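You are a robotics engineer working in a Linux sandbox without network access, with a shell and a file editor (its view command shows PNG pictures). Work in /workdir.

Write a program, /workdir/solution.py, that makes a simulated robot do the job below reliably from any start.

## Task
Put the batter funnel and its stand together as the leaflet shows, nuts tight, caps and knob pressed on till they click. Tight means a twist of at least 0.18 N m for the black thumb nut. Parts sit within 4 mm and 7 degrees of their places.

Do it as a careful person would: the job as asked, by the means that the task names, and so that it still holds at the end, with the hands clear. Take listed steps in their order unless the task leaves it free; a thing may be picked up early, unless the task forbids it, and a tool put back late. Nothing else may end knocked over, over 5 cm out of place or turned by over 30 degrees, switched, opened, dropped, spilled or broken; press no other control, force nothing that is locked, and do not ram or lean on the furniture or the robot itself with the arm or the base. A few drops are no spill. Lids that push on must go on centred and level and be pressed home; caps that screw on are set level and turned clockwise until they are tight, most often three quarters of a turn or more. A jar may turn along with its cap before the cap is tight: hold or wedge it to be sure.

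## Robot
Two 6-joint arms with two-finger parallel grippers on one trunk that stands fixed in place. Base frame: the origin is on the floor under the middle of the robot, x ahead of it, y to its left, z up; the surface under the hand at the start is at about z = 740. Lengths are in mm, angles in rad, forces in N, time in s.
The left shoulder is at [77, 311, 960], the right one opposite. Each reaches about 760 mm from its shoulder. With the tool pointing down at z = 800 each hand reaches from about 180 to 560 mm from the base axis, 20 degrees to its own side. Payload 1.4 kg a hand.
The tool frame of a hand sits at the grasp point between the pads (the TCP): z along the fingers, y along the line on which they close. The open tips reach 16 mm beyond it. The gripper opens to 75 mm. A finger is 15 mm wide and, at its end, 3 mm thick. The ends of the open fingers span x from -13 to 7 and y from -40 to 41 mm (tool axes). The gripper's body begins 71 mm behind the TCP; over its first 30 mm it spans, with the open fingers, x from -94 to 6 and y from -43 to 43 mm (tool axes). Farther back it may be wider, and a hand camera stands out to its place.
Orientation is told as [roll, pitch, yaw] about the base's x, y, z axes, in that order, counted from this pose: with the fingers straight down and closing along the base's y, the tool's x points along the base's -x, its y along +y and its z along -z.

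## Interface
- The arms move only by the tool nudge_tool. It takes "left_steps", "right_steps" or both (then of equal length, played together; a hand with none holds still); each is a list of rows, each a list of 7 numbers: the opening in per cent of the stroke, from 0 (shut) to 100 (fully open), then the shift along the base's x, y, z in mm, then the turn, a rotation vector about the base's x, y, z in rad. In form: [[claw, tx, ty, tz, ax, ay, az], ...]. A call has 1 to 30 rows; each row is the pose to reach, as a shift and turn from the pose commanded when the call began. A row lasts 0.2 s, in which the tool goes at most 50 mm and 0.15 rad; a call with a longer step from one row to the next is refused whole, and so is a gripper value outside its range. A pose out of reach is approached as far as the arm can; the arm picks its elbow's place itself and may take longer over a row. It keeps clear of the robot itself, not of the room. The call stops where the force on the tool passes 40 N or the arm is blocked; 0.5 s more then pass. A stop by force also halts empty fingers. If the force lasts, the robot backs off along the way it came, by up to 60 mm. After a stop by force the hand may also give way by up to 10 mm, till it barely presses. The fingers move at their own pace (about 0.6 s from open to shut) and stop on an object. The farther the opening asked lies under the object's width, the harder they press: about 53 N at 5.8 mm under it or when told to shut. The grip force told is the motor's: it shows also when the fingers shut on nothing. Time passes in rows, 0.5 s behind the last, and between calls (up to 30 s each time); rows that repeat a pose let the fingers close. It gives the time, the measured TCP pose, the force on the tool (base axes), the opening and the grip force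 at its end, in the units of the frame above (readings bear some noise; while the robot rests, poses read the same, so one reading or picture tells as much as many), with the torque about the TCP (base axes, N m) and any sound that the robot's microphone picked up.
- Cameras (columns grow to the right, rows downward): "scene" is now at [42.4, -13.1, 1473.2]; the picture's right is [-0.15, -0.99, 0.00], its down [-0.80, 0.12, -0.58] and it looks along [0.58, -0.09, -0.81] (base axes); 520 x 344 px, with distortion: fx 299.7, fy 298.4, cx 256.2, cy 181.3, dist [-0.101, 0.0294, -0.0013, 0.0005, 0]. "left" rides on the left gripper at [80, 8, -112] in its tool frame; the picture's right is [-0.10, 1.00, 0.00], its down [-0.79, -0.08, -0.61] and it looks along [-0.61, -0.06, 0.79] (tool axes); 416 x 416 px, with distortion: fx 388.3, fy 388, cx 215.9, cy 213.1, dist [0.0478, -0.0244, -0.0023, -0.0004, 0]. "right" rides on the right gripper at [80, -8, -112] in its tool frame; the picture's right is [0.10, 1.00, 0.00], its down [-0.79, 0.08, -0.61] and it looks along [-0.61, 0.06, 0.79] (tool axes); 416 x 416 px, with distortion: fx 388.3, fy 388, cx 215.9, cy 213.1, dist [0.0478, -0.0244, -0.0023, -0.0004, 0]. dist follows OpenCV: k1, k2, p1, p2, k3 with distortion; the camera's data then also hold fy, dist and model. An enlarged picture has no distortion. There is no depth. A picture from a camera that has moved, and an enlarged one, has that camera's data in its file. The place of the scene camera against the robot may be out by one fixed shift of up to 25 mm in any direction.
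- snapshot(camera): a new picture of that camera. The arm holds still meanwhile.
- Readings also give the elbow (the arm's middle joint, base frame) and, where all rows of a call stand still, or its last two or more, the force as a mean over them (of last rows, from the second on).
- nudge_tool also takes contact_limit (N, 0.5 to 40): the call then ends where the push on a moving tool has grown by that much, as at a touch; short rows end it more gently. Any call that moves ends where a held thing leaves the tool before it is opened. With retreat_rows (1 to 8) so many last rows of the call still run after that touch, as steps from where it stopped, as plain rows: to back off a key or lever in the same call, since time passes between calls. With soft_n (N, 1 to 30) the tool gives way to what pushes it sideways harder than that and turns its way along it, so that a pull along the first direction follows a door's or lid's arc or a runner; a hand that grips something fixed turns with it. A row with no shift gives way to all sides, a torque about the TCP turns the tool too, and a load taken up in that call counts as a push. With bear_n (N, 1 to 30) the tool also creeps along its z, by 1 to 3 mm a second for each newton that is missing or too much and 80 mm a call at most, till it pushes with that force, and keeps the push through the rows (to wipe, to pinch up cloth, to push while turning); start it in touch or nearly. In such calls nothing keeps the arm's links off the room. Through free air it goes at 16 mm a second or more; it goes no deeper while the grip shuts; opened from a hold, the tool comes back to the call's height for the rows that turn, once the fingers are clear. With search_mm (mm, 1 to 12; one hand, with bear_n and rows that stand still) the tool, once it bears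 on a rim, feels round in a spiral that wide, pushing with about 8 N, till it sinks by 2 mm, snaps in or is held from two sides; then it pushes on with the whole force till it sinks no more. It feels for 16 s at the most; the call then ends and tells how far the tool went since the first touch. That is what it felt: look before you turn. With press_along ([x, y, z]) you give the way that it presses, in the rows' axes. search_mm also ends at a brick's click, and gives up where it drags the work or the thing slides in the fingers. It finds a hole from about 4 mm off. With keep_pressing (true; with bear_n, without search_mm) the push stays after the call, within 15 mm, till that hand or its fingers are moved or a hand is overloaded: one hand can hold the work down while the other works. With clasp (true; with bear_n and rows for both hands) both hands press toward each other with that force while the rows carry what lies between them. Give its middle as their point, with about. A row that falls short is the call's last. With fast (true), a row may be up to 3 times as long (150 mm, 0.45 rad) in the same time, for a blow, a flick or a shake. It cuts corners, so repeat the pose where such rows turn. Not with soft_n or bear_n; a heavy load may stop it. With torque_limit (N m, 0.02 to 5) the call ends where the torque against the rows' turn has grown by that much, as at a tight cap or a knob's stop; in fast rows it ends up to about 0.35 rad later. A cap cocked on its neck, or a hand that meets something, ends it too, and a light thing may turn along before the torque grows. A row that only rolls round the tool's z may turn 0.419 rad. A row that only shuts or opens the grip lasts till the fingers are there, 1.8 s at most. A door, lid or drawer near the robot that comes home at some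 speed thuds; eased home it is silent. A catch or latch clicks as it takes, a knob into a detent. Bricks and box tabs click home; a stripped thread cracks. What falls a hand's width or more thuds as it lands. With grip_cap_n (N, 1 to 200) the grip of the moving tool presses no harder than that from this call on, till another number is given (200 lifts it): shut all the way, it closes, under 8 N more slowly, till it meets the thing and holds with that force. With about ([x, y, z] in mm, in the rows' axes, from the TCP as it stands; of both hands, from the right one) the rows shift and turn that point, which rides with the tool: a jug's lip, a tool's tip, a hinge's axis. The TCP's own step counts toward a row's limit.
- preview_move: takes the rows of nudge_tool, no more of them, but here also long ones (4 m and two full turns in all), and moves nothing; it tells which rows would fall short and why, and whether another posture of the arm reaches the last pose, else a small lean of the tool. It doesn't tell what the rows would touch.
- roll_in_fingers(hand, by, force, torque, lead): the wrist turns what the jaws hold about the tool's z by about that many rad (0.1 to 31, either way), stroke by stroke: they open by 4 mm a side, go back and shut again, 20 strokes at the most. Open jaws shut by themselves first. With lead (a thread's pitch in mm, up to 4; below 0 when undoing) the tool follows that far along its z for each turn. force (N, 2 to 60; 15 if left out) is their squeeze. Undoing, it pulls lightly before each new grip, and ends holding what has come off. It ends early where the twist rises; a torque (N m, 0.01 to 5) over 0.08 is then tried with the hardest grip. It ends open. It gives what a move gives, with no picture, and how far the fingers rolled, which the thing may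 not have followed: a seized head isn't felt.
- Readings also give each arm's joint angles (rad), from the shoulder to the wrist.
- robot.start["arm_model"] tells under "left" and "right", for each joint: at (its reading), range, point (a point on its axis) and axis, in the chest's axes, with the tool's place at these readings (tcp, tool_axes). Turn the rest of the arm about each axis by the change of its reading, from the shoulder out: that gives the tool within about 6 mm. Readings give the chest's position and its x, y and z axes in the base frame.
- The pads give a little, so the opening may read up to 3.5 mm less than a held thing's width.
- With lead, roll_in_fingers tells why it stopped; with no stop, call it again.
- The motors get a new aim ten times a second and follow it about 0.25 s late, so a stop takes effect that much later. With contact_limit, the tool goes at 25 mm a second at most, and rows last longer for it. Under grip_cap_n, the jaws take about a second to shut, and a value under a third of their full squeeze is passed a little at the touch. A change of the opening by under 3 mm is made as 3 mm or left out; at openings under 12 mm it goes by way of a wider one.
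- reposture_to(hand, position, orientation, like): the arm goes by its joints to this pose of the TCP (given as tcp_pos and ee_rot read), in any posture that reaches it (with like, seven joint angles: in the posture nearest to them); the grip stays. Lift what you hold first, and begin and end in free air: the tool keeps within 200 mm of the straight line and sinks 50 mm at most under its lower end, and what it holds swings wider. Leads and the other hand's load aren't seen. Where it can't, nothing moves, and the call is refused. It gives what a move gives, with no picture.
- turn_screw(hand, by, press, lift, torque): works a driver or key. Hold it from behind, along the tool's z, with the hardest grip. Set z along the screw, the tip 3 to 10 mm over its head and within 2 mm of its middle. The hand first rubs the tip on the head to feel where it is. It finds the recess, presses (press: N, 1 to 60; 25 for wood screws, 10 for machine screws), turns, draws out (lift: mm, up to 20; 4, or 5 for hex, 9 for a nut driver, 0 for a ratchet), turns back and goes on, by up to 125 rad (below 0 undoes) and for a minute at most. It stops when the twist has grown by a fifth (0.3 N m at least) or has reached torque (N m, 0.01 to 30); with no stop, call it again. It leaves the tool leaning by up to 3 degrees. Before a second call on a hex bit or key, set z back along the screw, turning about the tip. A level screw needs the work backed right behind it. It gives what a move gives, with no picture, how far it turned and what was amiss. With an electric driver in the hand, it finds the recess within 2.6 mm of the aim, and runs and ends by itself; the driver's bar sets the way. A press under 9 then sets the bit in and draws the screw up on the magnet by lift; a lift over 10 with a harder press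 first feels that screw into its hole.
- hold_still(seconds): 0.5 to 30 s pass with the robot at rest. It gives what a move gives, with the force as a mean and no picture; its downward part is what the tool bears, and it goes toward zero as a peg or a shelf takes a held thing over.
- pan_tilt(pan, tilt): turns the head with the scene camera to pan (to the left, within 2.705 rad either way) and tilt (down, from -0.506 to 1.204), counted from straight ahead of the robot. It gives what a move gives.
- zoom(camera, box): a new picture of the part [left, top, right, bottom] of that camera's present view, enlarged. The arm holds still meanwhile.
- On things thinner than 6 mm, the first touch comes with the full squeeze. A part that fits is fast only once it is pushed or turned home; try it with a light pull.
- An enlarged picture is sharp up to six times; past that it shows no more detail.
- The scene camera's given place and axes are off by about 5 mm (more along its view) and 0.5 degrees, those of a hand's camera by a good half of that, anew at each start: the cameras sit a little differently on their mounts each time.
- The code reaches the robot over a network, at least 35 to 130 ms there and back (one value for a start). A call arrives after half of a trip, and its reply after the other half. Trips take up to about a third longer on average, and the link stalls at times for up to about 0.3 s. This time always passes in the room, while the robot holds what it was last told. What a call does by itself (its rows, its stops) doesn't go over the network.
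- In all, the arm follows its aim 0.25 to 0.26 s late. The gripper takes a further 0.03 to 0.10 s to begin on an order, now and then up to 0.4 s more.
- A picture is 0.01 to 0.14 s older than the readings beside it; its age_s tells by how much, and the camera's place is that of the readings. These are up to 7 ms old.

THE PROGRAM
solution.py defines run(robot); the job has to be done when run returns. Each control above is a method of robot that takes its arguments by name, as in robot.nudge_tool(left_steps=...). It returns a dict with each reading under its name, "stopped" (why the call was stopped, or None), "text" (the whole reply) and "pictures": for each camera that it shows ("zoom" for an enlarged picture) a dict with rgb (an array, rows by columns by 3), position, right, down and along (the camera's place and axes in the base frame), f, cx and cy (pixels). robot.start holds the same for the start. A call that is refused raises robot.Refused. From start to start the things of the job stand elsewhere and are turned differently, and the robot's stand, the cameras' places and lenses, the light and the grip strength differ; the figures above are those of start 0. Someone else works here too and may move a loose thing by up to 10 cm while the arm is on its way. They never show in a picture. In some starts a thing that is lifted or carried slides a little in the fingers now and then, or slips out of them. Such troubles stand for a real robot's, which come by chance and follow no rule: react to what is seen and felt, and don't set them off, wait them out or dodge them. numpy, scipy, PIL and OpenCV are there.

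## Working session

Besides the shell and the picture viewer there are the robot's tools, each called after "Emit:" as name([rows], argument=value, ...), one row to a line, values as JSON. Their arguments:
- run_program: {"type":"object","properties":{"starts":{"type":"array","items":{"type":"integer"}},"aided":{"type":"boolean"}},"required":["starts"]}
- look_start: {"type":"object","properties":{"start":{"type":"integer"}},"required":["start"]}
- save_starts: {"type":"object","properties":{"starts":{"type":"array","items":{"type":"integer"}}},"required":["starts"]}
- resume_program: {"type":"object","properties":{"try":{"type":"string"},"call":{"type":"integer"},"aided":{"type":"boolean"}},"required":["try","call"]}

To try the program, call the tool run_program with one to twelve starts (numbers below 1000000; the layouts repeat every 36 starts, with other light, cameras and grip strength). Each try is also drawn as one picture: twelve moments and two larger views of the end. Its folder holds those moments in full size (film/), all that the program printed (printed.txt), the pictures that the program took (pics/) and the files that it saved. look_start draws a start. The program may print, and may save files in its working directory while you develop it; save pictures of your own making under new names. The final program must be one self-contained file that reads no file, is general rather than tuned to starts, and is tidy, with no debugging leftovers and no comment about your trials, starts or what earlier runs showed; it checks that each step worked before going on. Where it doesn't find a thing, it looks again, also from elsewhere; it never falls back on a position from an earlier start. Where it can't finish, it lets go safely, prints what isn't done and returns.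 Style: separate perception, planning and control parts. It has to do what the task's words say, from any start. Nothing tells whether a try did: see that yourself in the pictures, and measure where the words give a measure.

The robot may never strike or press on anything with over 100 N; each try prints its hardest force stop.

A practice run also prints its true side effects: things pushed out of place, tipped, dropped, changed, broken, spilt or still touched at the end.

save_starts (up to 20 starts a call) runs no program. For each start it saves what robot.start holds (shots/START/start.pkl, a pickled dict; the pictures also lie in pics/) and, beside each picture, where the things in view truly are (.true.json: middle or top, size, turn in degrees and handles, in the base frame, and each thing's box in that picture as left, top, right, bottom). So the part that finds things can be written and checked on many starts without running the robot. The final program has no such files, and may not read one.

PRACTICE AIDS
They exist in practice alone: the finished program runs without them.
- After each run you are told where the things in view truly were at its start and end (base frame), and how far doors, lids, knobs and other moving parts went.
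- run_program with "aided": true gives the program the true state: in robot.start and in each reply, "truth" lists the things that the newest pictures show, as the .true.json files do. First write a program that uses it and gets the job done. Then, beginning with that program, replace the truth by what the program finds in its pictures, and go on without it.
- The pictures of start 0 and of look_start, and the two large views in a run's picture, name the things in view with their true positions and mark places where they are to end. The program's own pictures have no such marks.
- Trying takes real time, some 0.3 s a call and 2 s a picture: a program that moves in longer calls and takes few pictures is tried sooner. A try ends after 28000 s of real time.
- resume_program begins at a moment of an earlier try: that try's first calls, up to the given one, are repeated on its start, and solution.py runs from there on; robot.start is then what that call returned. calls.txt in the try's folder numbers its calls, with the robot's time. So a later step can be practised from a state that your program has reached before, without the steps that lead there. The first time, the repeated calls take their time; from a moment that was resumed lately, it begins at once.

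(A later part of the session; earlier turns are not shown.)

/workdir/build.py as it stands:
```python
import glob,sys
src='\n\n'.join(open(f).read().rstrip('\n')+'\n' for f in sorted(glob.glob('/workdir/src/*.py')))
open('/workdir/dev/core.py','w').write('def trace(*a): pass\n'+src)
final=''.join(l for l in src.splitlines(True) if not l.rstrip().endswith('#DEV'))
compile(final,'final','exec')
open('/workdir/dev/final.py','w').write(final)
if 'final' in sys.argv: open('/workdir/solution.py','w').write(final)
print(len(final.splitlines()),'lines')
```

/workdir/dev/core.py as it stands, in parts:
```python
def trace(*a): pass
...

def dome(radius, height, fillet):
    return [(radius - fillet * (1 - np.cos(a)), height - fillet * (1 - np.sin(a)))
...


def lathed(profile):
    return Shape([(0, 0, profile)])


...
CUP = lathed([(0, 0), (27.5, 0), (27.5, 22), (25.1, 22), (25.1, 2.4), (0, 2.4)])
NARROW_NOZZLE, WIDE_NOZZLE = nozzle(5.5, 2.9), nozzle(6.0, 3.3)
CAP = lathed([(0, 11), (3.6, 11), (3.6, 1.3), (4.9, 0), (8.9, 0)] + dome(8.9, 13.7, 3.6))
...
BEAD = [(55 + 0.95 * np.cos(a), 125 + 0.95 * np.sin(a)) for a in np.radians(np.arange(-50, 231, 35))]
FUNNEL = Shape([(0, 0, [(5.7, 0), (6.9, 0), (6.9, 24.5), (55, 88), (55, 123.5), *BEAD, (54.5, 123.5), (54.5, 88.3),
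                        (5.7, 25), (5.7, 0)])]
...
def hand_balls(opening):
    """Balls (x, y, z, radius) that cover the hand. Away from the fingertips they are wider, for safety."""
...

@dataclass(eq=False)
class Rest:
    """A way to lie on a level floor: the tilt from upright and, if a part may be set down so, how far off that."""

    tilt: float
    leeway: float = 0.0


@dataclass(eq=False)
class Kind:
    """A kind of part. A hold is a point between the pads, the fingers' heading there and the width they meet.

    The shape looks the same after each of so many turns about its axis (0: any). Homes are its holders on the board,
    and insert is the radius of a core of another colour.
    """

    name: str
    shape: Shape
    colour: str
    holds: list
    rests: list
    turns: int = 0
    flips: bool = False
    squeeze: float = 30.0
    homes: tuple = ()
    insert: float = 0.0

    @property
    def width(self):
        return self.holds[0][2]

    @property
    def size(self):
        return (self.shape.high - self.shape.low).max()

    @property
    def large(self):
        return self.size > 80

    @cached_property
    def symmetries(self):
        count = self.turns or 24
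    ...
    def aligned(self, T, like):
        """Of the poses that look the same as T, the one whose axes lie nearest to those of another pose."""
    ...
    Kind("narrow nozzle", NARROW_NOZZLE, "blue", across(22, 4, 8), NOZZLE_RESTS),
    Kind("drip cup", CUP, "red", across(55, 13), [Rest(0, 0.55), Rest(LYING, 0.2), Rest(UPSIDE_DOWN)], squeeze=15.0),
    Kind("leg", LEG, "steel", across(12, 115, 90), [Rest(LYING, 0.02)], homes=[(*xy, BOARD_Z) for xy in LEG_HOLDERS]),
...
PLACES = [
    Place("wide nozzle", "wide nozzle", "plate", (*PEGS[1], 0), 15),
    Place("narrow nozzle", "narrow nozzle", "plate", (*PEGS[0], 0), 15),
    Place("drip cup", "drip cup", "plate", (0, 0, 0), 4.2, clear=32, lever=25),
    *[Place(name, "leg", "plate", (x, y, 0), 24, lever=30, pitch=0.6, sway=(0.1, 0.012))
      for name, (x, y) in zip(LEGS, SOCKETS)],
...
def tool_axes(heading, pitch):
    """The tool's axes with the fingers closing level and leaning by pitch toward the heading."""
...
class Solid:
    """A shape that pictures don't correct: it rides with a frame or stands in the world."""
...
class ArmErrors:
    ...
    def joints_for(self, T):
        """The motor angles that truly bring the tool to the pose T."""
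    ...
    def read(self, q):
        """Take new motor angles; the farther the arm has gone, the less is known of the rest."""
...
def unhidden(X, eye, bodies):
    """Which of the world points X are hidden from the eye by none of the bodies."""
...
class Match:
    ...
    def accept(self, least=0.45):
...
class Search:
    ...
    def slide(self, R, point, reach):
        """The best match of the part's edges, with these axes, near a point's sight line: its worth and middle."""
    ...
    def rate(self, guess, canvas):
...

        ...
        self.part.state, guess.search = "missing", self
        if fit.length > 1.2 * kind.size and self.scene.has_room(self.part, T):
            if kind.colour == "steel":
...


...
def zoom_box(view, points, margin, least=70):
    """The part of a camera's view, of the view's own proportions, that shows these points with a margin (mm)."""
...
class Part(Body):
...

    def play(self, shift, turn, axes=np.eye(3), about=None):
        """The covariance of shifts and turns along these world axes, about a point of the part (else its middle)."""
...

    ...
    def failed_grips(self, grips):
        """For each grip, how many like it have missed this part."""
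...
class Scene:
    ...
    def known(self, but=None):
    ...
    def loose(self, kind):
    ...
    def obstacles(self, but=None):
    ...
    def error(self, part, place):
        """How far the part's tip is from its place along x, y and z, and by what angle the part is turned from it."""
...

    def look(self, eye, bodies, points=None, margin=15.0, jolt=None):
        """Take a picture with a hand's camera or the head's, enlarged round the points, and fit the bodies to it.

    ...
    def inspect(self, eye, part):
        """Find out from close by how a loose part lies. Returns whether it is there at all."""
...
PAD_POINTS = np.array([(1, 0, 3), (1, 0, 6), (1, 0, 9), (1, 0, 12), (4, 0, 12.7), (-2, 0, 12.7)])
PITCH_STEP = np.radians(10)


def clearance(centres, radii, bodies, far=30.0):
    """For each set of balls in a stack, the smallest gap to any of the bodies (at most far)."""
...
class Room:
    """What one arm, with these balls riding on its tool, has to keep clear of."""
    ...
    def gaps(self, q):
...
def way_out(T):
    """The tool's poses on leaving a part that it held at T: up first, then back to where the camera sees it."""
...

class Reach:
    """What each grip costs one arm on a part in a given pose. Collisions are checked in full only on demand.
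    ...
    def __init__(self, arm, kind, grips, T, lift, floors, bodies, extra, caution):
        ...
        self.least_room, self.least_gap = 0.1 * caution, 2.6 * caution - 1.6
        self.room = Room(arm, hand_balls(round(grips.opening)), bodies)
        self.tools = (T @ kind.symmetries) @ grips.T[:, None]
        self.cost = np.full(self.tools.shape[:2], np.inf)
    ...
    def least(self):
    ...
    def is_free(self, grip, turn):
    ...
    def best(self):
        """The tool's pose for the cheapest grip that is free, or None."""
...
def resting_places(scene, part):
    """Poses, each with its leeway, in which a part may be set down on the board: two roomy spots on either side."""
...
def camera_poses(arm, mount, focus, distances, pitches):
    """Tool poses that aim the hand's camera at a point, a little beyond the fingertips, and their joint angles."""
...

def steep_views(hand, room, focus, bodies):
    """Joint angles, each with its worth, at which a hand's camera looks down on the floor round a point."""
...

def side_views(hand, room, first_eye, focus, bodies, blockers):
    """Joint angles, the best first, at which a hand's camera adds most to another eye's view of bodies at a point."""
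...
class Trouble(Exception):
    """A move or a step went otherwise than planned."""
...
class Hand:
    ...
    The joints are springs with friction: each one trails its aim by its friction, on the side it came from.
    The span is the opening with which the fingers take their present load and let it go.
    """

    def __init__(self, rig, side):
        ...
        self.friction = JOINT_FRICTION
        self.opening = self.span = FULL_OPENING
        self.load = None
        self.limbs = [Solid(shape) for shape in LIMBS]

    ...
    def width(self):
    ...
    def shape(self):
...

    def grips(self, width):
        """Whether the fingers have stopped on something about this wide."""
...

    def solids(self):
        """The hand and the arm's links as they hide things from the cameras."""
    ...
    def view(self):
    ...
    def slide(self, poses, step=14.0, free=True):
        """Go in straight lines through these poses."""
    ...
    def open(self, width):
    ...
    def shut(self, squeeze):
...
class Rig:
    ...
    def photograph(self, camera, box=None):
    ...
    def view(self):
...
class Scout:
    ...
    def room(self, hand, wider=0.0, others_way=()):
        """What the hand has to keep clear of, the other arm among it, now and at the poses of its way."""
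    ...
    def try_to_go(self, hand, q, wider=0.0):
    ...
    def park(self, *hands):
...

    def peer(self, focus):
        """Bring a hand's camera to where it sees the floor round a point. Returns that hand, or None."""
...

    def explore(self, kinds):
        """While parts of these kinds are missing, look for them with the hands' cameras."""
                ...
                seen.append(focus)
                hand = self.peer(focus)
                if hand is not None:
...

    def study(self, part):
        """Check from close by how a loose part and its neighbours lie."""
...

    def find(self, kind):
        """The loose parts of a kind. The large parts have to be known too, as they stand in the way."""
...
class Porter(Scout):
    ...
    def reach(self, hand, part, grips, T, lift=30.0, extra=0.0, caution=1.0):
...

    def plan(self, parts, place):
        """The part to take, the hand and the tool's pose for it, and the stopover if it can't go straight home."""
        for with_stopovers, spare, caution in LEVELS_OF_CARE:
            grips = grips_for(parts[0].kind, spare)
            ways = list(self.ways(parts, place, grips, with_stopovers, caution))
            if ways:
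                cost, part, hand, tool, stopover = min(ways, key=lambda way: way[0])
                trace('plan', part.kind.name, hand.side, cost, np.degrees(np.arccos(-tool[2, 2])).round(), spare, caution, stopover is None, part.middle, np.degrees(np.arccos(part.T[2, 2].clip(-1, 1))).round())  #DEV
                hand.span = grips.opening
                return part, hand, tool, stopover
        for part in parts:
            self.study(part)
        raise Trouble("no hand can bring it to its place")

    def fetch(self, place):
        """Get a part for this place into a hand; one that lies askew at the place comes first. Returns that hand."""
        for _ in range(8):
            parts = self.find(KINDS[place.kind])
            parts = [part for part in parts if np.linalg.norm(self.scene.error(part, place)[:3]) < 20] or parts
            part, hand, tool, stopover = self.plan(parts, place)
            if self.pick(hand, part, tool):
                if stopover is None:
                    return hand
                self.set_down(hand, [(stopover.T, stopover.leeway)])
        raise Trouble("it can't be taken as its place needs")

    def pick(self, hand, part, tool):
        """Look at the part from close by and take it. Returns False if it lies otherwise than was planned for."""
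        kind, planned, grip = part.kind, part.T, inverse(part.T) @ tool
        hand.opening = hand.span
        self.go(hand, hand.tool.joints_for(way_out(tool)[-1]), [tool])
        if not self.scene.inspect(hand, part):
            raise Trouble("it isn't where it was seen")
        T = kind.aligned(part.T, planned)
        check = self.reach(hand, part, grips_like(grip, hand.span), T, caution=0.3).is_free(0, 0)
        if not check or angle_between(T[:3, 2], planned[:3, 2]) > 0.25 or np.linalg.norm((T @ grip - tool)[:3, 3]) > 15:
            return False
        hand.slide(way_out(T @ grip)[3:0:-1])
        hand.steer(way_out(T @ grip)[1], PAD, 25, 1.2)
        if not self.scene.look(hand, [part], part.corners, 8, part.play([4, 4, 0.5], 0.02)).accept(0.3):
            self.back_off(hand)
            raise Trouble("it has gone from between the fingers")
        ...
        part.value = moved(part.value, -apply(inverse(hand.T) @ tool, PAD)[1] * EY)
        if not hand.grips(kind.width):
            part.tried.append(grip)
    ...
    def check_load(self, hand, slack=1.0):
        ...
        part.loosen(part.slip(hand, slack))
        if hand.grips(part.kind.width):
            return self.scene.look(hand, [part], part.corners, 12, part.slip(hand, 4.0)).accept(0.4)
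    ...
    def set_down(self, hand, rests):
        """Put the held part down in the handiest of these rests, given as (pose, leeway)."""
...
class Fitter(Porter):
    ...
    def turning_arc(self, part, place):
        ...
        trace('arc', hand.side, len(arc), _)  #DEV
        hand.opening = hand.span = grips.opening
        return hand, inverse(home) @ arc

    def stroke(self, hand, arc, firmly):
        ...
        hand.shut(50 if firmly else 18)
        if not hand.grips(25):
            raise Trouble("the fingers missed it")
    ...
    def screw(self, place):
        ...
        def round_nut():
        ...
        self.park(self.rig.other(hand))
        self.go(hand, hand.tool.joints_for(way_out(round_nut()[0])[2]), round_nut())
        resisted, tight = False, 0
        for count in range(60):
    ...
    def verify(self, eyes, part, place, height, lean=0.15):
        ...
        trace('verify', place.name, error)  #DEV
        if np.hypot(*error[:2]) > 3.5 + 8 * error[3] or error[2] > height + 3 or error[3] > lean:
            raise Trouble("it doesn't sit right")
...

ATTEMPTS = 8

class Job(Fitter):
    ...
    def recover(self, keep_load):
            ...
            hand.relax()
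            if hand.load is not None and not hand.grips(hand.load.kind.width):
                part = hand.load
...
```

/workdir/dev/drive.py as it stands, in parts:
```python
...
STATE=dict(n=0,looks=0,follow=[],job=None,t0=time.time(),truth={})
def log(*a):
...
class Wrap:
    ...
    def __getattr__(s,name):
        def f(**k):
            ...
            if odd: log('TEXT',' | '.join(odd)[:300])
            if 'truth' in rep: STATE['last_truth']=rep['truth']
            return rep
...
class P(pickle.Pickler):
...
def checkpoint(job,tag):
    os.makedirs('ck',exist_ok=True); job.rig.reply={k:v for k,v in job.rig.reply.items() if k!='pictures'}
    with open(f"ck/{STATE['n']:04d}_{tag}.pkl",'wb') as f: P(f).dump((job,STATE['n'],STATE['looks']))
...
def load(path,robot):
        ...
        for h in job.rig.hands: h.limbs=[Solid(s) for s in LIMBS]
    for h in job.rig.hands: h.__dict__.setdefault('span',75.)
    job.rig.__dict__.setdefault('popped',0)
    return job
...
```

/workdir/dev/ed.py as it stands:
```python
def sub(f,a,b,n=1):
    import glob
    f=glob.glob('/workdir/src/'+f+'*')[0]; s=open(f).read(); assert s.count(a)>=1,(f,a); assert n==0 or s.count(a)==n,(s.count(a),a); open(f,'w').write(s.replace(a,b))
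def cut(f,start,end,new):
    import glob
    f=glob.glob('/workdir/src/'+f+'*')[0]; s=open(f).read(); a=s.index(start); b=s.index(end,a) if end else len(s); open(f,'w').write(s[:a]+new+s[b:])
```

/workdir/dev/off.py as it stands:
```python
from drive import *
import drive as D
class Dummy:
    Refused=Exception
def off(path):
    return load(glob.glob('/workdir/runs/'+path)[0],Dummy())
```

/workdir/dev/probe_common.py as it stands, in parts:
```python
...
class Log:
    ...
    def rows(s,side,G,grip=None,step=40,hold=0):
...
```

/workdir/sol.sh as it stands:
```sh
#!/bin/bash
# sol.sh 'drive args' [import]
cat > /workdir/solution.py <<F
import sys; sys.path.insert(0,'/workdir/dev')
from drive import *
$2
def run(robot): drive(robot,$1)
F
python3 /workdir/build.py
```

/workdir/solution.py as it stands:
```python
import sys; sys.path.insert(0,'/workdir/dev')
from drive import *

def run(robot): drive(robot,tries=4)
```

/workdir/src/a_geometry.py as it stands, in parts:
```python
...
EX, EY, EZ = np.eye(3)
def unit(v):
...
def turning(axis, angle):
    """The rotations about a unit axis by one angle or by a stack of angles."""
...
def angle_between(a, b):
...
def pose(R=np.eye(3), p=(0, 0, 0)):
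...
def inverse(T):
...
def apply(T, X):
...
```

```bash
cd /workdir/dev; cat > e1.py <<'E'
from ed import *
cut('b_','def dome(','def lathed','''def bend(r, z, radius, start, end, count=5):
    """Points of a profile on an arc about (r, z), between two angles in degrees."""
    return [(r + radius * np.cos(a), z + radius * np.sin(a)) for a in np.radians(np.linspace(start, end, count))]


def dome(radius, height, fillet):
    return bend(radius - fillet, height - fillet, fillet, 0, 90) + [(0, height)]


''')
cut('b_','CUP = ','NARROW_NOZZLE','CUP = lathed([(0, 0), *bend(24.3, 3, 3, -90, 0), (27.3, 21.7), (24.9, 21.7), *bend(22.9, 4.4, 2, 0, -90), (0, 2.4)])\n')
cut('b_','BEAD = ','FUNNEL = ','BEAD = bend(55, 125, 0.95, -50, 230, 9)\n')
sub('b_','across(55, 13)','across(55, 15)')

# grips carry the widths that count as holding
cut('h_','@dataclass\nclass Grips:','class Reach:','''@dataclass
class Grips:
    """Poses of the tool in a part's frame. Those that differ in pitch alone follow each other in rows.

    The fingers come with the opening, and have the part if they stop between the two widths.
    """

    T: np.ndarray
    pitch: np.ndarray
    cost: np.ndarray
    opening: float
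    row: int = 1
    widths: tuple = ()


@lru_cache(None)
def grips_for(kind, spare):
    """The grips on a kind of part for fingers that open by so much more than its width. Deep ones cost least."""
    pitches = FULL_CIRCLE if kind.turns == 0 else np.arange(-3, 10) * PITCH_STEP
    poses, cost = [], []
    for (point, heading, _), pad in itertools.product(kind.holds, PAD_POINTS[:4] if kind.large else PAD_POINTS):
        R = tool_axes(heading, pitches)
        poses.append(pose(R, point - R @ pad))
        cost += [0.012 * (pad[2] - 3) ** 2 + 0.1 * abs(pad[0] - 1)] * len(pitches)
    poses, opening = np.concatenate(poses), min(kind.width + spare, FULL_OPENING)
    balls = hand_balls(round(opening))
    cost = np.where(clearance(apply(poses, balls[:, :3]), balls[:, 3], [Solid(kind.shape)]) > 1.5, cost, np.inf)
    return Grips(poses, np.resize(pitches, len(poses)), cost, opening, len(pitches), (kind.width - 5, kind.width + 5))


def slanted_grips(kind, slant):
    """Grips that close across a small part at a slant, or along its axis. They serve to get it out of a tight spot."""
    R = turning(EX, slant) @ tool_axes(0.0, FULL_CIRCLE)
    across = (kind.shape.skin - kind.shape.middle) @ R[0, :, 1]
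    middle = kind.shape.middle + R[0, :, 1] * (across.max() + across.min()) / 2
    poses = np.concatenate([pose(R, middle - R @ pad) for pad in PAD_POINTS[2:]])
    return Grips(poses, np.resize(FULL_CIRCLE, len(poses)), np.zeros(len(poses)), np.ptp(across) + 7,
                 widths=(6, np.ptp(across) + 3))


def turning_grips(kind):
    """Grips on a nut that is home, so high that the fingertips stay clear of what is under it."""
    pitches = np.arange(2, 7) * PITCH_STEP
    R = tool_axes(0.0, pitches)
    return replace(grips_for(kind, SPARE_OPENING), T=pose(R, 10.5 * EZ - R @ [3.5, 0, 12.2]), pitch=pitches, cost=0 * pitches)


def grips_like(T, opening, leeway=0.0):
    """The grip T, and what it would be if the part were turned between the pads by up to the leeway."""
    turns = np.linspace(-leeway, leeway, 7) if leeway > 0.05 else np.zeros(1)
    poses = T @ pose(p=PAD) @ pose(turning(EY, turns)) @ pose(p=-PAD)
    return Grips(poses, 0 * turns, 5 * np.abs(turns), opening)


''')
sub('h_','PITCH_STEP = np.radians(10)\n','PITCH_STEP = np.radians(10)\nFULL_CIRCLE = np.arange(-17, 19) * PITCH_STEP\nSLANTS = (np.pi / 2, 0.35, -0.35, 1.2, -1.2, 0.75, -0.75)\n')
sub('h_','''        self.room = Room(arm, hand_balls(round(grips.opening)), bodies)
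''','''        shut = hand_balls(round(kind.width))
        self.room = Room(arm, np.vstack([hand_balls(round(grips.opening)), shut[shut[:, 2] > 0]]), bodies)
''')
cut('h_','def steep_views(','def side_views','''def open_views(hand, room, points, bodies):
    """Joint angles, each with its worth, at which a hand's camera looks down on these points past the bodies."""
    focus = points.mean(0)
    distances = np.array([215, 285, 365]) + np.ptp(points, axis=0).max() / 2
    tools, q = camera_poses(hand.tool, hand.camera.value, focus, distances, (-0.6, -0.3, 0.0, 0.3))
    eyes = apply(tools, hand.camera.value[:3, 3])
    return [(min(unit(eye - focus)[2], 0.85) * unhidden(points, eye, bodies).mean() ** 2 - np.linalg.norm(eye - focus) / 2000, angles)
            for eye, angles, gap in zip(eyes, q, room.gaps(q) if len(q) else []) if gap > 22]


''')
# control
sub('i_','''    The span is the opening with which the fingers take their present load and let it go.
''','''    The span is the opening with which the fingers take their present load and let it go; they hold it between the widths.
''')
sub('i_','''        self.opening = self.span = FULL_OPENING
''','''        self.opening = self.span = FULL_OPENING
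        self.widths = (0, 0)
''')
cut('i_','    def grips(self, width)','    def solids','''    @property
    def holds(self):
        """Whether the fingers have stopped on something as wide as their load."""
        return max(self.widths[0], 1.2) < self.width < self.widths[1]

    def get_ready(self, grips):
        self.span, self.widths = grips.opening, grips.widths

''')
sub('j_','hand.grips(kind.width)','hand.holds')
sub('j_','hand.grips(part.kind.width)','hand.holds',2)
sub('j_','hand.grips(25)','hand.holds')
sub('j_','hand.grips(hand.load.kind.width)','hand.holds')
sub('j_','''        hand.opening = hand.span = grips.opening
''','''        hand.get_ready(grips)
''')
sub('j_','''        self.go(hand, hand.tool.joints_for(way_out(round_nut()[0])[2]), round_nut())
''','''        hand.opening = hand.span
        self.go(hand, hand.tool.joints_for(way_out(round_nut()[0])[2]), round_nut())
''')
cut('j_','    def peer(self','    def explore','''    def peer(self, points, bodies, favourite=None):
        """Bring a hand's camera to where it sees these points past the bodies. Returns that hand, or None."""
        views = [(worth + 0.1 * (hand is favourite), hand, q) for hand in self.rig.hands
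                 for worth, q in open_views(hand, self.room(hand), points, bodies)]
        for _, hand, q in sorted(views, key=lambda view: -view[0])[:3]:
            self.park(self.rig.other(hand))
            hand.opening = FULL_OPENING
            if self.try_to_go(hand, q):
                return hand
        return None

''')
sub('j_','hand = self.peer(focus)','hand = self.peer(focus + [(x, y, 3) for x in (-15, 15) for y in (-70, 0, 70)], scene.obstacles())')
cut('j_','    def study(self','    def find(self','''    def study(self, part, favourite=None):
        """Check from the best side how a loose part and its neighbours lie. Returns whether a camera got there."""
        scene = self.scene
        hand = self.peer(part.points, scene.obstacles(part), favourite)
        for other in scene.known() if hand else []:
            near = other.state == "loose" and np.linalg.norm(other.middle - part.middle) < 60
            if other is part or near and scene.in_sight(other, hand.camera.T[:3, 3]):
                scene.inspect(hand, other)
        return hand is not None

''')
cut('j_','    def plan(self','        hand.slide(way_out(T @ grip)[3:0:-1])','''    def plan(self, parts, place):
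        """The part to take, the hand and the tool's pose for it, and where to rest it if it can't go straight home."""
        for with_stopovers, spare, caution in LEVELS_OF_CARE:
            grips = grips_for(parts[0].kind, spare)
            ways = list(self.ways(parts, place, grips, with_stopovers, caution))
            if ways:
                cost, part, hand, tool, stopover = min(ways, key=lambda way: way[0])
                trace('plan', part.kind.name, hand.side, cost, np.degrees(np.arccos(-tool[2, 2])).round(), spare, caution, stopover is None, part.middle, np.degrees(np.arccos(part.T[2, 2].clip(-1, 1))).round())  #DEV
                hand.get_ready(grips)
                return part, hand, tool, [(stopover.T, stopover.leeway)] if stopover else []
        return None

    def plan_rescue(self, parts):
        """The like for getting a small part out of a tight spot with any grip, and resting it where there is room."""
        for part, slant, hand in itertools.product([p for p in parts if not p.kind.large], SLANTS, self.rig.hands):
            grips = slanted_grips(part.kind, slant)
            tool = self.reach(hand, part, grips, part.T, extra=2.0 * part.failed_grips(grips), caution=0.7).best()
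            if tool is not None:
                trace('plan rescue', part.kind.name, hand.side, slant, np.degrees(np.arccos(-tool[2, 2])).round(), part.middle)  #DEV
                hand.get_ready(grips)
                rests = resting_places(self.scene, part)
                return part, hand, tool, [rest for rest in rests if abs(rest[0][2, 2] - part.T[2, 2]) < 0.5] or rests
        raise Trouble("no hand can bring it to its place")

    def candidates(self, place):
        """The loose parts that can fill a place. One that lies askew at the place has to be taken first."""
        parts = self.find(KINDS[place.kind])
        return [part for part in parts if np.linalg.norm(self.scene.error(part, place)[:3]) < 20] or parts

    def fetch(self, place):
        """Get a part for this place into a hand, and return that hand."""
        for _ in range(8):
            parts = self.candidates(place)
            plan = self.plan(parts, place)
            if plan is None:
                for part in parts:
                    self.study(part)
                parts = self.candidates(place)
                plan = self.plan(parts, place) or self.plan_rescue(parts)
            part, hand, tool, rests = plan
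            if self.pick(hand, part, tool):
                if not rests:
                    return hand
                self.set_down(hand, rests)
        raise Trouble("it can't be taken as its place needs")

    def approach(self, hand, tool):
        hand.opening = hand.span
        self.go(hand, hand.tool.joints_for(way_out(tool)[-1]), [tool])

    def pick(self, hand, part, tool):
        """Look at the part from close by and take it. Returns False if it lies otherwise than was planned for."""
        kind, planned, grip = part.kind, part.T, inverse(part.T) @ tool
        hidden = not kind.large and not self.scene.in_sight(part, apply(way_out(tool)[-1], hand.camera.value[:3, 3]))
        studied = hidden and self.study(part, hand)
        if not studied:
            self.approach(hand, tool)
            self.scene.inspect(hand, part)
        if part.state != "loose":
            raise Trouble("it isn't where it was seen")
        T = kind.aligned(part.T, planned)
        check = self.reach(hand, part, grips_like(grip, hand.span), T, caution=0.3).is_free(0, 0)
        if not check or angle_between(T[:3, 2], planned[:3, 2]) > 0.25 or np.linalg.norm((T @ grip - tool)[:3, 3]) > 15:
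            return False
        if studied:
            self.approach(hand, T @ grip)
''')
sub('j_','''        if not self.scene.look(hand, [part], part.corners, 8, part.play([4, 4, 0.5], 0.02)).accept(0.3):
''','''        fit = self.scene.look(hand, [part], part.corners, 8, part.play([4, 4, 0.5], 0.02))
        if not fit.accept(0.3) and fit.length > 25:
''')
sub('j_','''error[2] > height + 3 or error[3] > lean''','''error[2] + place.lever * error[3] > height + 3.5 or error[3] > lean''')
sub('j_','ATTEMPTS = 8','ATTEMPTS = 12')
sub('g_','''    def play(self, shift''','''    @property
    def points(self):
        """Points just inside the part's surface."""
        skin = self.shape.skin[::len(self.shape.skin) // 60 + 1]
        return apply(self.T, 0.8 * skin + 0.2 * self.shape.middle)

    def play(self, shift''')
sub('g_','''    def look(self, eye''','''    def in_sight(self, part, eye):
        """Whether the other things leave most of a part to be seen from this point."""
        return unhidden(part.points, eye, self.obstacles(part)).mean() > 0.7

    def look(self, eye''')
sub('f_','''        if fit.length > 1.2 * kind.size and''','''        if fit.length > min(1.2 * kind.size, 50 if guess.odds > 1 else np.inf) and''')
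E
python3 e1.py; head -30 ../src/a_geometry.py; cat t15.py; grep -h verify ../runs/034_start*/log.txt | cut -d' ' -f4- | sort | awk '{print}' | cut -c1-70 | awk 'NR%2==0' | head -70
```

```text
"""Assembles the batter funnel and its stand as the leaflet shows.

The file has four parts: models (shapes, arm), perception, planning and control.
Lengths are in mm, angles in rad; poses are 4 x 4 matrices; a twist is (shift, turn).
World poses are told in the frame of the stand: its axis is x = y = 0, and z is the base's height.
"""
import itertools
from contextlib import suppress
from dataclasses import dataclass, field
from functools import cached_property, lru_cache

import cv2
import numpy as np
from scipy.sparse.csgraph import dijkstra
from scipy.spatial import ConvexHull
from scipy.spatial.distance import cdist
from scipy.spatial.transform import Rotation

# ======================================================================================
# Geometry
# ======================================================================================

EX, EY, EZ = np.eye(3)


def unit(v):
    v = np.asarray(v, float)
    return v / np.maximum(np.linalg.norm(v, axis=-1, keepdims=True), 1e-12)


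from off import *
def why(job,part,T=None,lift=30.,caution=1.,spare=14.):
    grips=grips_for(part.kind,spare); T=part.T if T is None else T
    print(part.kind.name,apply(T,part.shape.middle),'base',apply(inverse(job.rig.base.T),apply(T,part.shape.middle)),'tilt',np.degrees(np.arccos(T[2,2])).round())
    for hand in job.rig.hands:
        r=job.reach(hand,part,grips,T,lift=lift,caution=caution)
        tools=r.tools; ok=np.isfinite(grips.cost)[:,None]&(tools[...,2,2]<.3)
        q=hand.tool.rough_joints_for(tools); j=ok&(joint_room(q)>.1)&(joint_room(hand.tool.rough_joints_for(moved(tools,lift*EZ)))>.1)
        a=np.isfinite(r.cost)
        for g in range(len(r.cost)): r.check(g)
        b=np.isfinite(r.cost)
        print(' ',hand.side,'down',ok.sum(),'joints',j.sum(),'floors',a.sum(),'all',b.sum(),'pitches',sorted(set(np.degrees(grips.pitch[b.any(1)]).round().astype(int).tolist())))
if __name__=='__main__':
    job=off('025_start11/ck/*_9.pkl'); part=job.scene.loose(KINDS['cap'])[0]; why(job,part)
    for T,l in resting_places(job.scene,part)[:10]: why(job,part,T)
    why(job,part,job.scene.target(PLACES[9]))
    job=off('021_start15/ck/*_0.pkl')
    for p in job.scene.known():
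        if not p.kind.large: why(job,p)
cap on the far leg [ 0.  -0.5  0.8  0. ]
cap on the right leg [-0.4  0.7  1.8  0. ]
carrier ring [ 0.3 -0.   0.5  0. ]
carrier ring [-0.2 -0.1  0.7  0. ]
carrier ring [-0.4  0.5  0.5  0. ]
drip cup [ 1.3 -1.3 -1.1  0. ]
drip cup [ 1.9  1.  -0.9  0. ]
drip cup [-2.  -3.2  2.2  0.1]
far leg [-0.3  0.6  0.7  0. ]
far leg [0.3 0.3 0.2 0. ]
funnel [ 0.3  0.4 -0.6  0. ]
funnel [-0.8 -0.6 -0.   0. ]
left leg [-0.   0.8 -0.2  0. ]
left leg [-0.1  0.6 -0.1  0. ]
left thumb nut [-0.4  0.1  1.1  0. ]
narrow nozzle [ 0.5  2.4 -0.2  0. ]
narrow nozzle [-0.1 -0.   0.9  0. ]
narrow nozzle [-0.2 -0.7  1.3  0. ]
narrow nozzle [-0.4  0.3  0.9  0. ]
narrow nozzle [-0.5  1.1  1.2  0. ]
narrow nozzle [0.1 1.2 0.2 0. ]
right leg [-0.   0.4  1.1  0. ]
right leg [-0.1 -1.   0.4  0. ]
right thumb nut [ 0.3 -0.1  0.5  0. ]
spring [1.6 0.  0.1 0. ]
wide nozzle [ 0.4 -1.4  0.3  0. ]
wide nozzle [ 0.7 -0.4  0.5  0. ]
wide nozzle [-0.1  0.8  1.1  0. ]
wide nozzle [-0.8  0.5  1.1  0. ]
wide nozzle [0.3 0.3 1.  0. ]
wide nozzle [1.  0.4 1.2 0. ]
```

```bash
cd /workdir/dev; python3 - <<'E'
from ed import *
sub('a_','from dataclasses import dataclass, field','from dataclasses import dataclass, field, replace')
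s=open('drive.py').read()
s=s.replace("    for h in job.rig.hands: h.__dict__.setdefault('span',75.)\n","    for h in job.rig.hands: h.__dict__.setdefault('span',75.); h.__dict__.setdefault('widths',(0,0))\n")
open('drive.py','w').write(s)
E
cd ..; python3 build.py; ls runs/034_start16/ck runs/034_start15/ck; grep -E "=====|TROUBLE|plan" runs/034_start16/log.txt | tail -12 | cut -c1-170;  grep -E "=====|TROUBLE|plan" runs/034_start15/log.txt | tail -12 | cut -c1-170
cat > dev/t25.py <<'E'
from off import *
for ck in ['034_start16/ck/*_9.pkl','034_start15/ck/*_0.pkl']:
    job=off(ck); STATE['job']=job
    core.trace=lambda *a: print('   ',*[np.round(v,2) if isinstance(v,(float,np.ndarray)) else v for v in a])
    for part in job.scene.known():
        if part.state=='loose' and not part.kind.large:
            place=next(p for p in PLACES if p.kind==part.kind.name and p not in job.done)
            if place.carrier not in job.scene.fitted: place=PLACES[0]
            t=time.time(); print(part.kind.name,part.middle.round(),part.T[:3,2].round(2))
            plan=job.plan([part],place)
            if plan is None:
                try: plan=job.plan_rescue([part]); print('   rests',len(plan[3]))
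                except Trouble as e: print('   ',e)
            if plan: print('   in sight',job.scene.in_sight(part,apply(way_out(plan[2])[-1],plan[1].camera.value[:3,3])),round(time.time()-t,1))
E
cd dev; timeout 550 python3 t25.py
```

```text
2810 lines
runs/034_start15/ck:
0099_0.pkl

runs/034_start16/ck:
0069_0.pkl
0156_1.pkl
0256_2.pkl
0298_3.pkl
0342_4.pkl
0388_5.pkl
0429_6.pkl
0465_7.pkl
0504_8.pkl
0705_9.pkl
[619 523s] plan cap right 21.09 16.0 14.0 1.0 False [-172.3   39.7  749.3] 85.0
[676 571s] plan cap right 9.46 8.0 14.0 1.0 True [ -52.5 -139.9  760.8] 88.0
[705 613s] ===== cap on the right leg
[740 632s] plan cap left 17.72 40.0 14.0 1.0 False [173.9 270.9 748.9] 90.0
[742 640s] TROUBLE cap on the right leg it isn't where it was seen
[778 656s] plan cap left 17.65 40.0 14.0 1.0 False [174.1 271.2 748.9] 90.0
[780 665s] TROUBLE cap on the right leg it isn't where it was seen
[816 680s] plan cap left 17.74 40.0 14.0 1.0 False [173.7 271.1 748.9] 90.0
[818 690s] TROUBLE cap on the right leg it isn't where it was seen
[854 706s] plan cap left 17.67 40.0 14.0 1.0 False [174.  271.5 748.9] 90.0
[856 715s] TROUBLE cap on the right leg it isn't where it was seen
    checkpoint(job,str(k)); log('=====',place.name); job.complete(place)
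[99 127s] ===== wide nozzle
[108 127s] plan wide nozzle right 31.48 7.0 7.0 1.0 False [-201.    20.8  749.9] 113.0
[110 137s] TROUBLE wide nozzle it isn't where it was seen
[156 152s] plan wide nozzle left 30.35 21.0 6.0 0.6 False [-198.2   16.7  749.9] 111.0
[167 161s] plan wide nozzle right 31.6 7.0 7.0 1.0 False [-197.2   20.   749.9] 113.0
[170 175s] TROUBLE wide nozzle it isn't where it was seen
[218 193s] plan wide nozzle right 31.47 7.0 7.0 1.0 False [-197.1   21.2  749.9] 113.0
[221 206s] TROUBLE wide nozzle it isn't where it was seen
[269 223s] plan wide nozzle right 27.92 16.0 7.0 1.0 False [-197.4   21.2  749.9] 114.0
[291 256s] TROUBLE wide nozzle stopped in row 19 (right hand): the held thing left the tool; the commanded pose is now the measured one
    checkpoint(job,str(k)); log('=====',place.name); job.complete(place)
spring [  38. -203.  764.] [ 0.1 -0.   1. ]
    plan rescue spring left 0.35 49.0 [  38.1 -203.1  764.5]
   rests 4
   in sight True 17.0
thumb nut [-107. -381.  759.] [-0. -0.  1.]
    plan thumb nut right 7.0 30.0 14.0 1.0 True [-106.8 -381.1  759.1] 0.0
   in sight True 0.1
thumb nut [-115. -270.  759.] [-0.  0.  1.]
    plan thumb nut right 7.11 31.0 14.0 1.0 True [-114.6 -270.4  759.1] 1.0
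   in sight True 0.1
knob [ -89. -184.  763.] [ 0. -0.  1.]
    plan knob right 10.49 21.0 14.0 1.0 True [ -88.8 -184.1  763. ] 1.0
   in sight True 3.8
wide nozzle [-201.   21.  750.] [-0.9  0.  -0.4]
    plan wide nozzle right 31.45 7.0 7.0 1.0 False [-200.9   20.8  749.9] 113.0
   in sight False 2.9
narrow nozzle [-199. -312.  750.] [-0.9 -0.  -0.4]
    plan narrow nozzle right 31.43 6.0 7.0 1.0 False [-198.6 -311.8  749.9] 114.0
   in sight True 3.3
drip cup [105. 202. 763.] [0. 0. 1.]
    plan drip cup right 7.44 30.0 14.0 1.0 True [104.9 202.4 762.8] 0.0
   in sight True 0.6
cap [-140.  275.  759.] [-0. -0.  1.]
    plan cap right 8.74 10.0 14.0 1.0 True [-139.7  274.7  758.8] 0.0
   in sight True 0.2
cap [-145.   54.  759.] [-0.  0.  1.]
    plan cap right 8.72 0.0 14.0 1.0 True [-144.9   54.   758.9] 0.0
   in sight True 0.2
cap [-202.  107.  747.] [-0.  0. -1.]
    plan cap left 31.94 30.0 14.0 1.0 False [-202.1  107.3  746.9] 180.0
   in sight True 1.7
spring [-190.  -89.  753.] [0. 0. 1.]
    plan spring right 7.16 10.0 14.0 1.0 True [-189.5  -89.2  753. ] 0.0
   in sight False 0.1
thumb nut [ -97. -426.  759.] [-0. -0.  1.]
    plan thumb nut right 7.57 0.0 14.0 1.0 True [ -96.5 -426.5  759. ] 0.0
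   in sight True 0.2
thumb nut [-103. -271.  759.] [-0.  0.  1.]
    plan thumb nut right 7.66 0.0 14.0 1.0 True [-102.5 -271.4  759. ] 0.0
   in sight True 0.2
knob [  68. -175.  763.] [-0. -0.  1.]
    plan knob right 7.37 40.0 14.0 1.0 True [  68.  -174.8  763. ] 0.0
   in sight True 0.4
```

```bash
cd /workdir; cat > dev/h5.py <<'E'
from drive import *
def gather(job):
    scene=job.scene; os.makedirs('views',exist_ok=True); n=0
    def shot(hand,part,tag):
        nonlocal n
        point=part.middle; radius=0.6*part.kind.size+13+4
        data=job.rig.photograph(hand.side,zoom_box(hand.view(),point,radius)); data={k:v for k,v in data.items()}
        job.rig.reply={k:v for k,v in job.rig.reply.items() if k!='pictures'}
        with open(f'views/{n:02d}.pkl','wb') as f: P(f).dump((job,data,hand.side,scene.parts.index(part),tag,STATE.get('last_truth'))); n+=1
    for part in [p for p in scene.known() if not p.kind.large and (p.kind.name in('cap','knob','thumb nut') or p.T[2,2]<.95)]:
        if part.kind.name=='thumb nut' and part.T[2,2]>.95 and part is scene.loose(part.kind)[-1]: continue
        try:
            grips=grips_for(part.kind,14.)
            opts=[(r.least.min(),h,r) for h in job.rig.hands for r in [job.reach(h,part,grips,part.T,extra=1.5*np.abs(grips.pitch-.45)*(part.T[2,2]>.95))]]
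            opts=[(r.best(),h,r) for c,h,r in opts]; opts=sorted([(r.least.min(),h.side,h,t) for t,h,r in opts if t is not None])
            if opts:
                _,_,hand,tool=opts[0]; hand.get_ready(grips); job.approach(hand,tool); shot(hand,part,'approach')
            if part.T[2,2]<.95 or part.kind.name=='cap' and part.middle[2]<752:
                hand=job.peer(part.points,scene.obstacles(part))
                if hand: shot(hand,part,'peer')
                for h in job.rig.hands:
                    if h is not hand:
                        v=sorted(open_views(h,job.room(h),part.points,scene.obstacles(part)),key=lambda v:-v[0])
                        if v and v[0][0]>.4:
                            job.park(hand); h.opening=75.
                            if job.try_to_go(h,v[min(3,len(v)-1)][1]): shot(h,part,'other')
        except Trouble as e: log('TROUBLE',e)
    print('views',n)
E
ls runs/034_start*/ck/*_0.pkl; ./sol.sh "hook=gather" "from h5 import gather"
```

```text
runs/034_start0/ck/0074_0.pkl
runs/034_start1/ck/0075_0.pkl
runs/034_start13/ck/0070_0.pkl
runs/034_start14/ck/0068_0.pkl
runs/034_start15/ck/0099_0.pkl
runs/034_start16/ck/0069_0.pkl
runs/034_start2/ck/0071_0.pkl
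runs/034_start3/ck/0072_0.pkl
runs/034_start4/ck/0066_0.pkl
runs/034_start5/ck/0068_0.pkl
runs/034_start6/ck/0071_0.pkl
runs/034_start8/ck/0073_0.pkl
2810 lines
```

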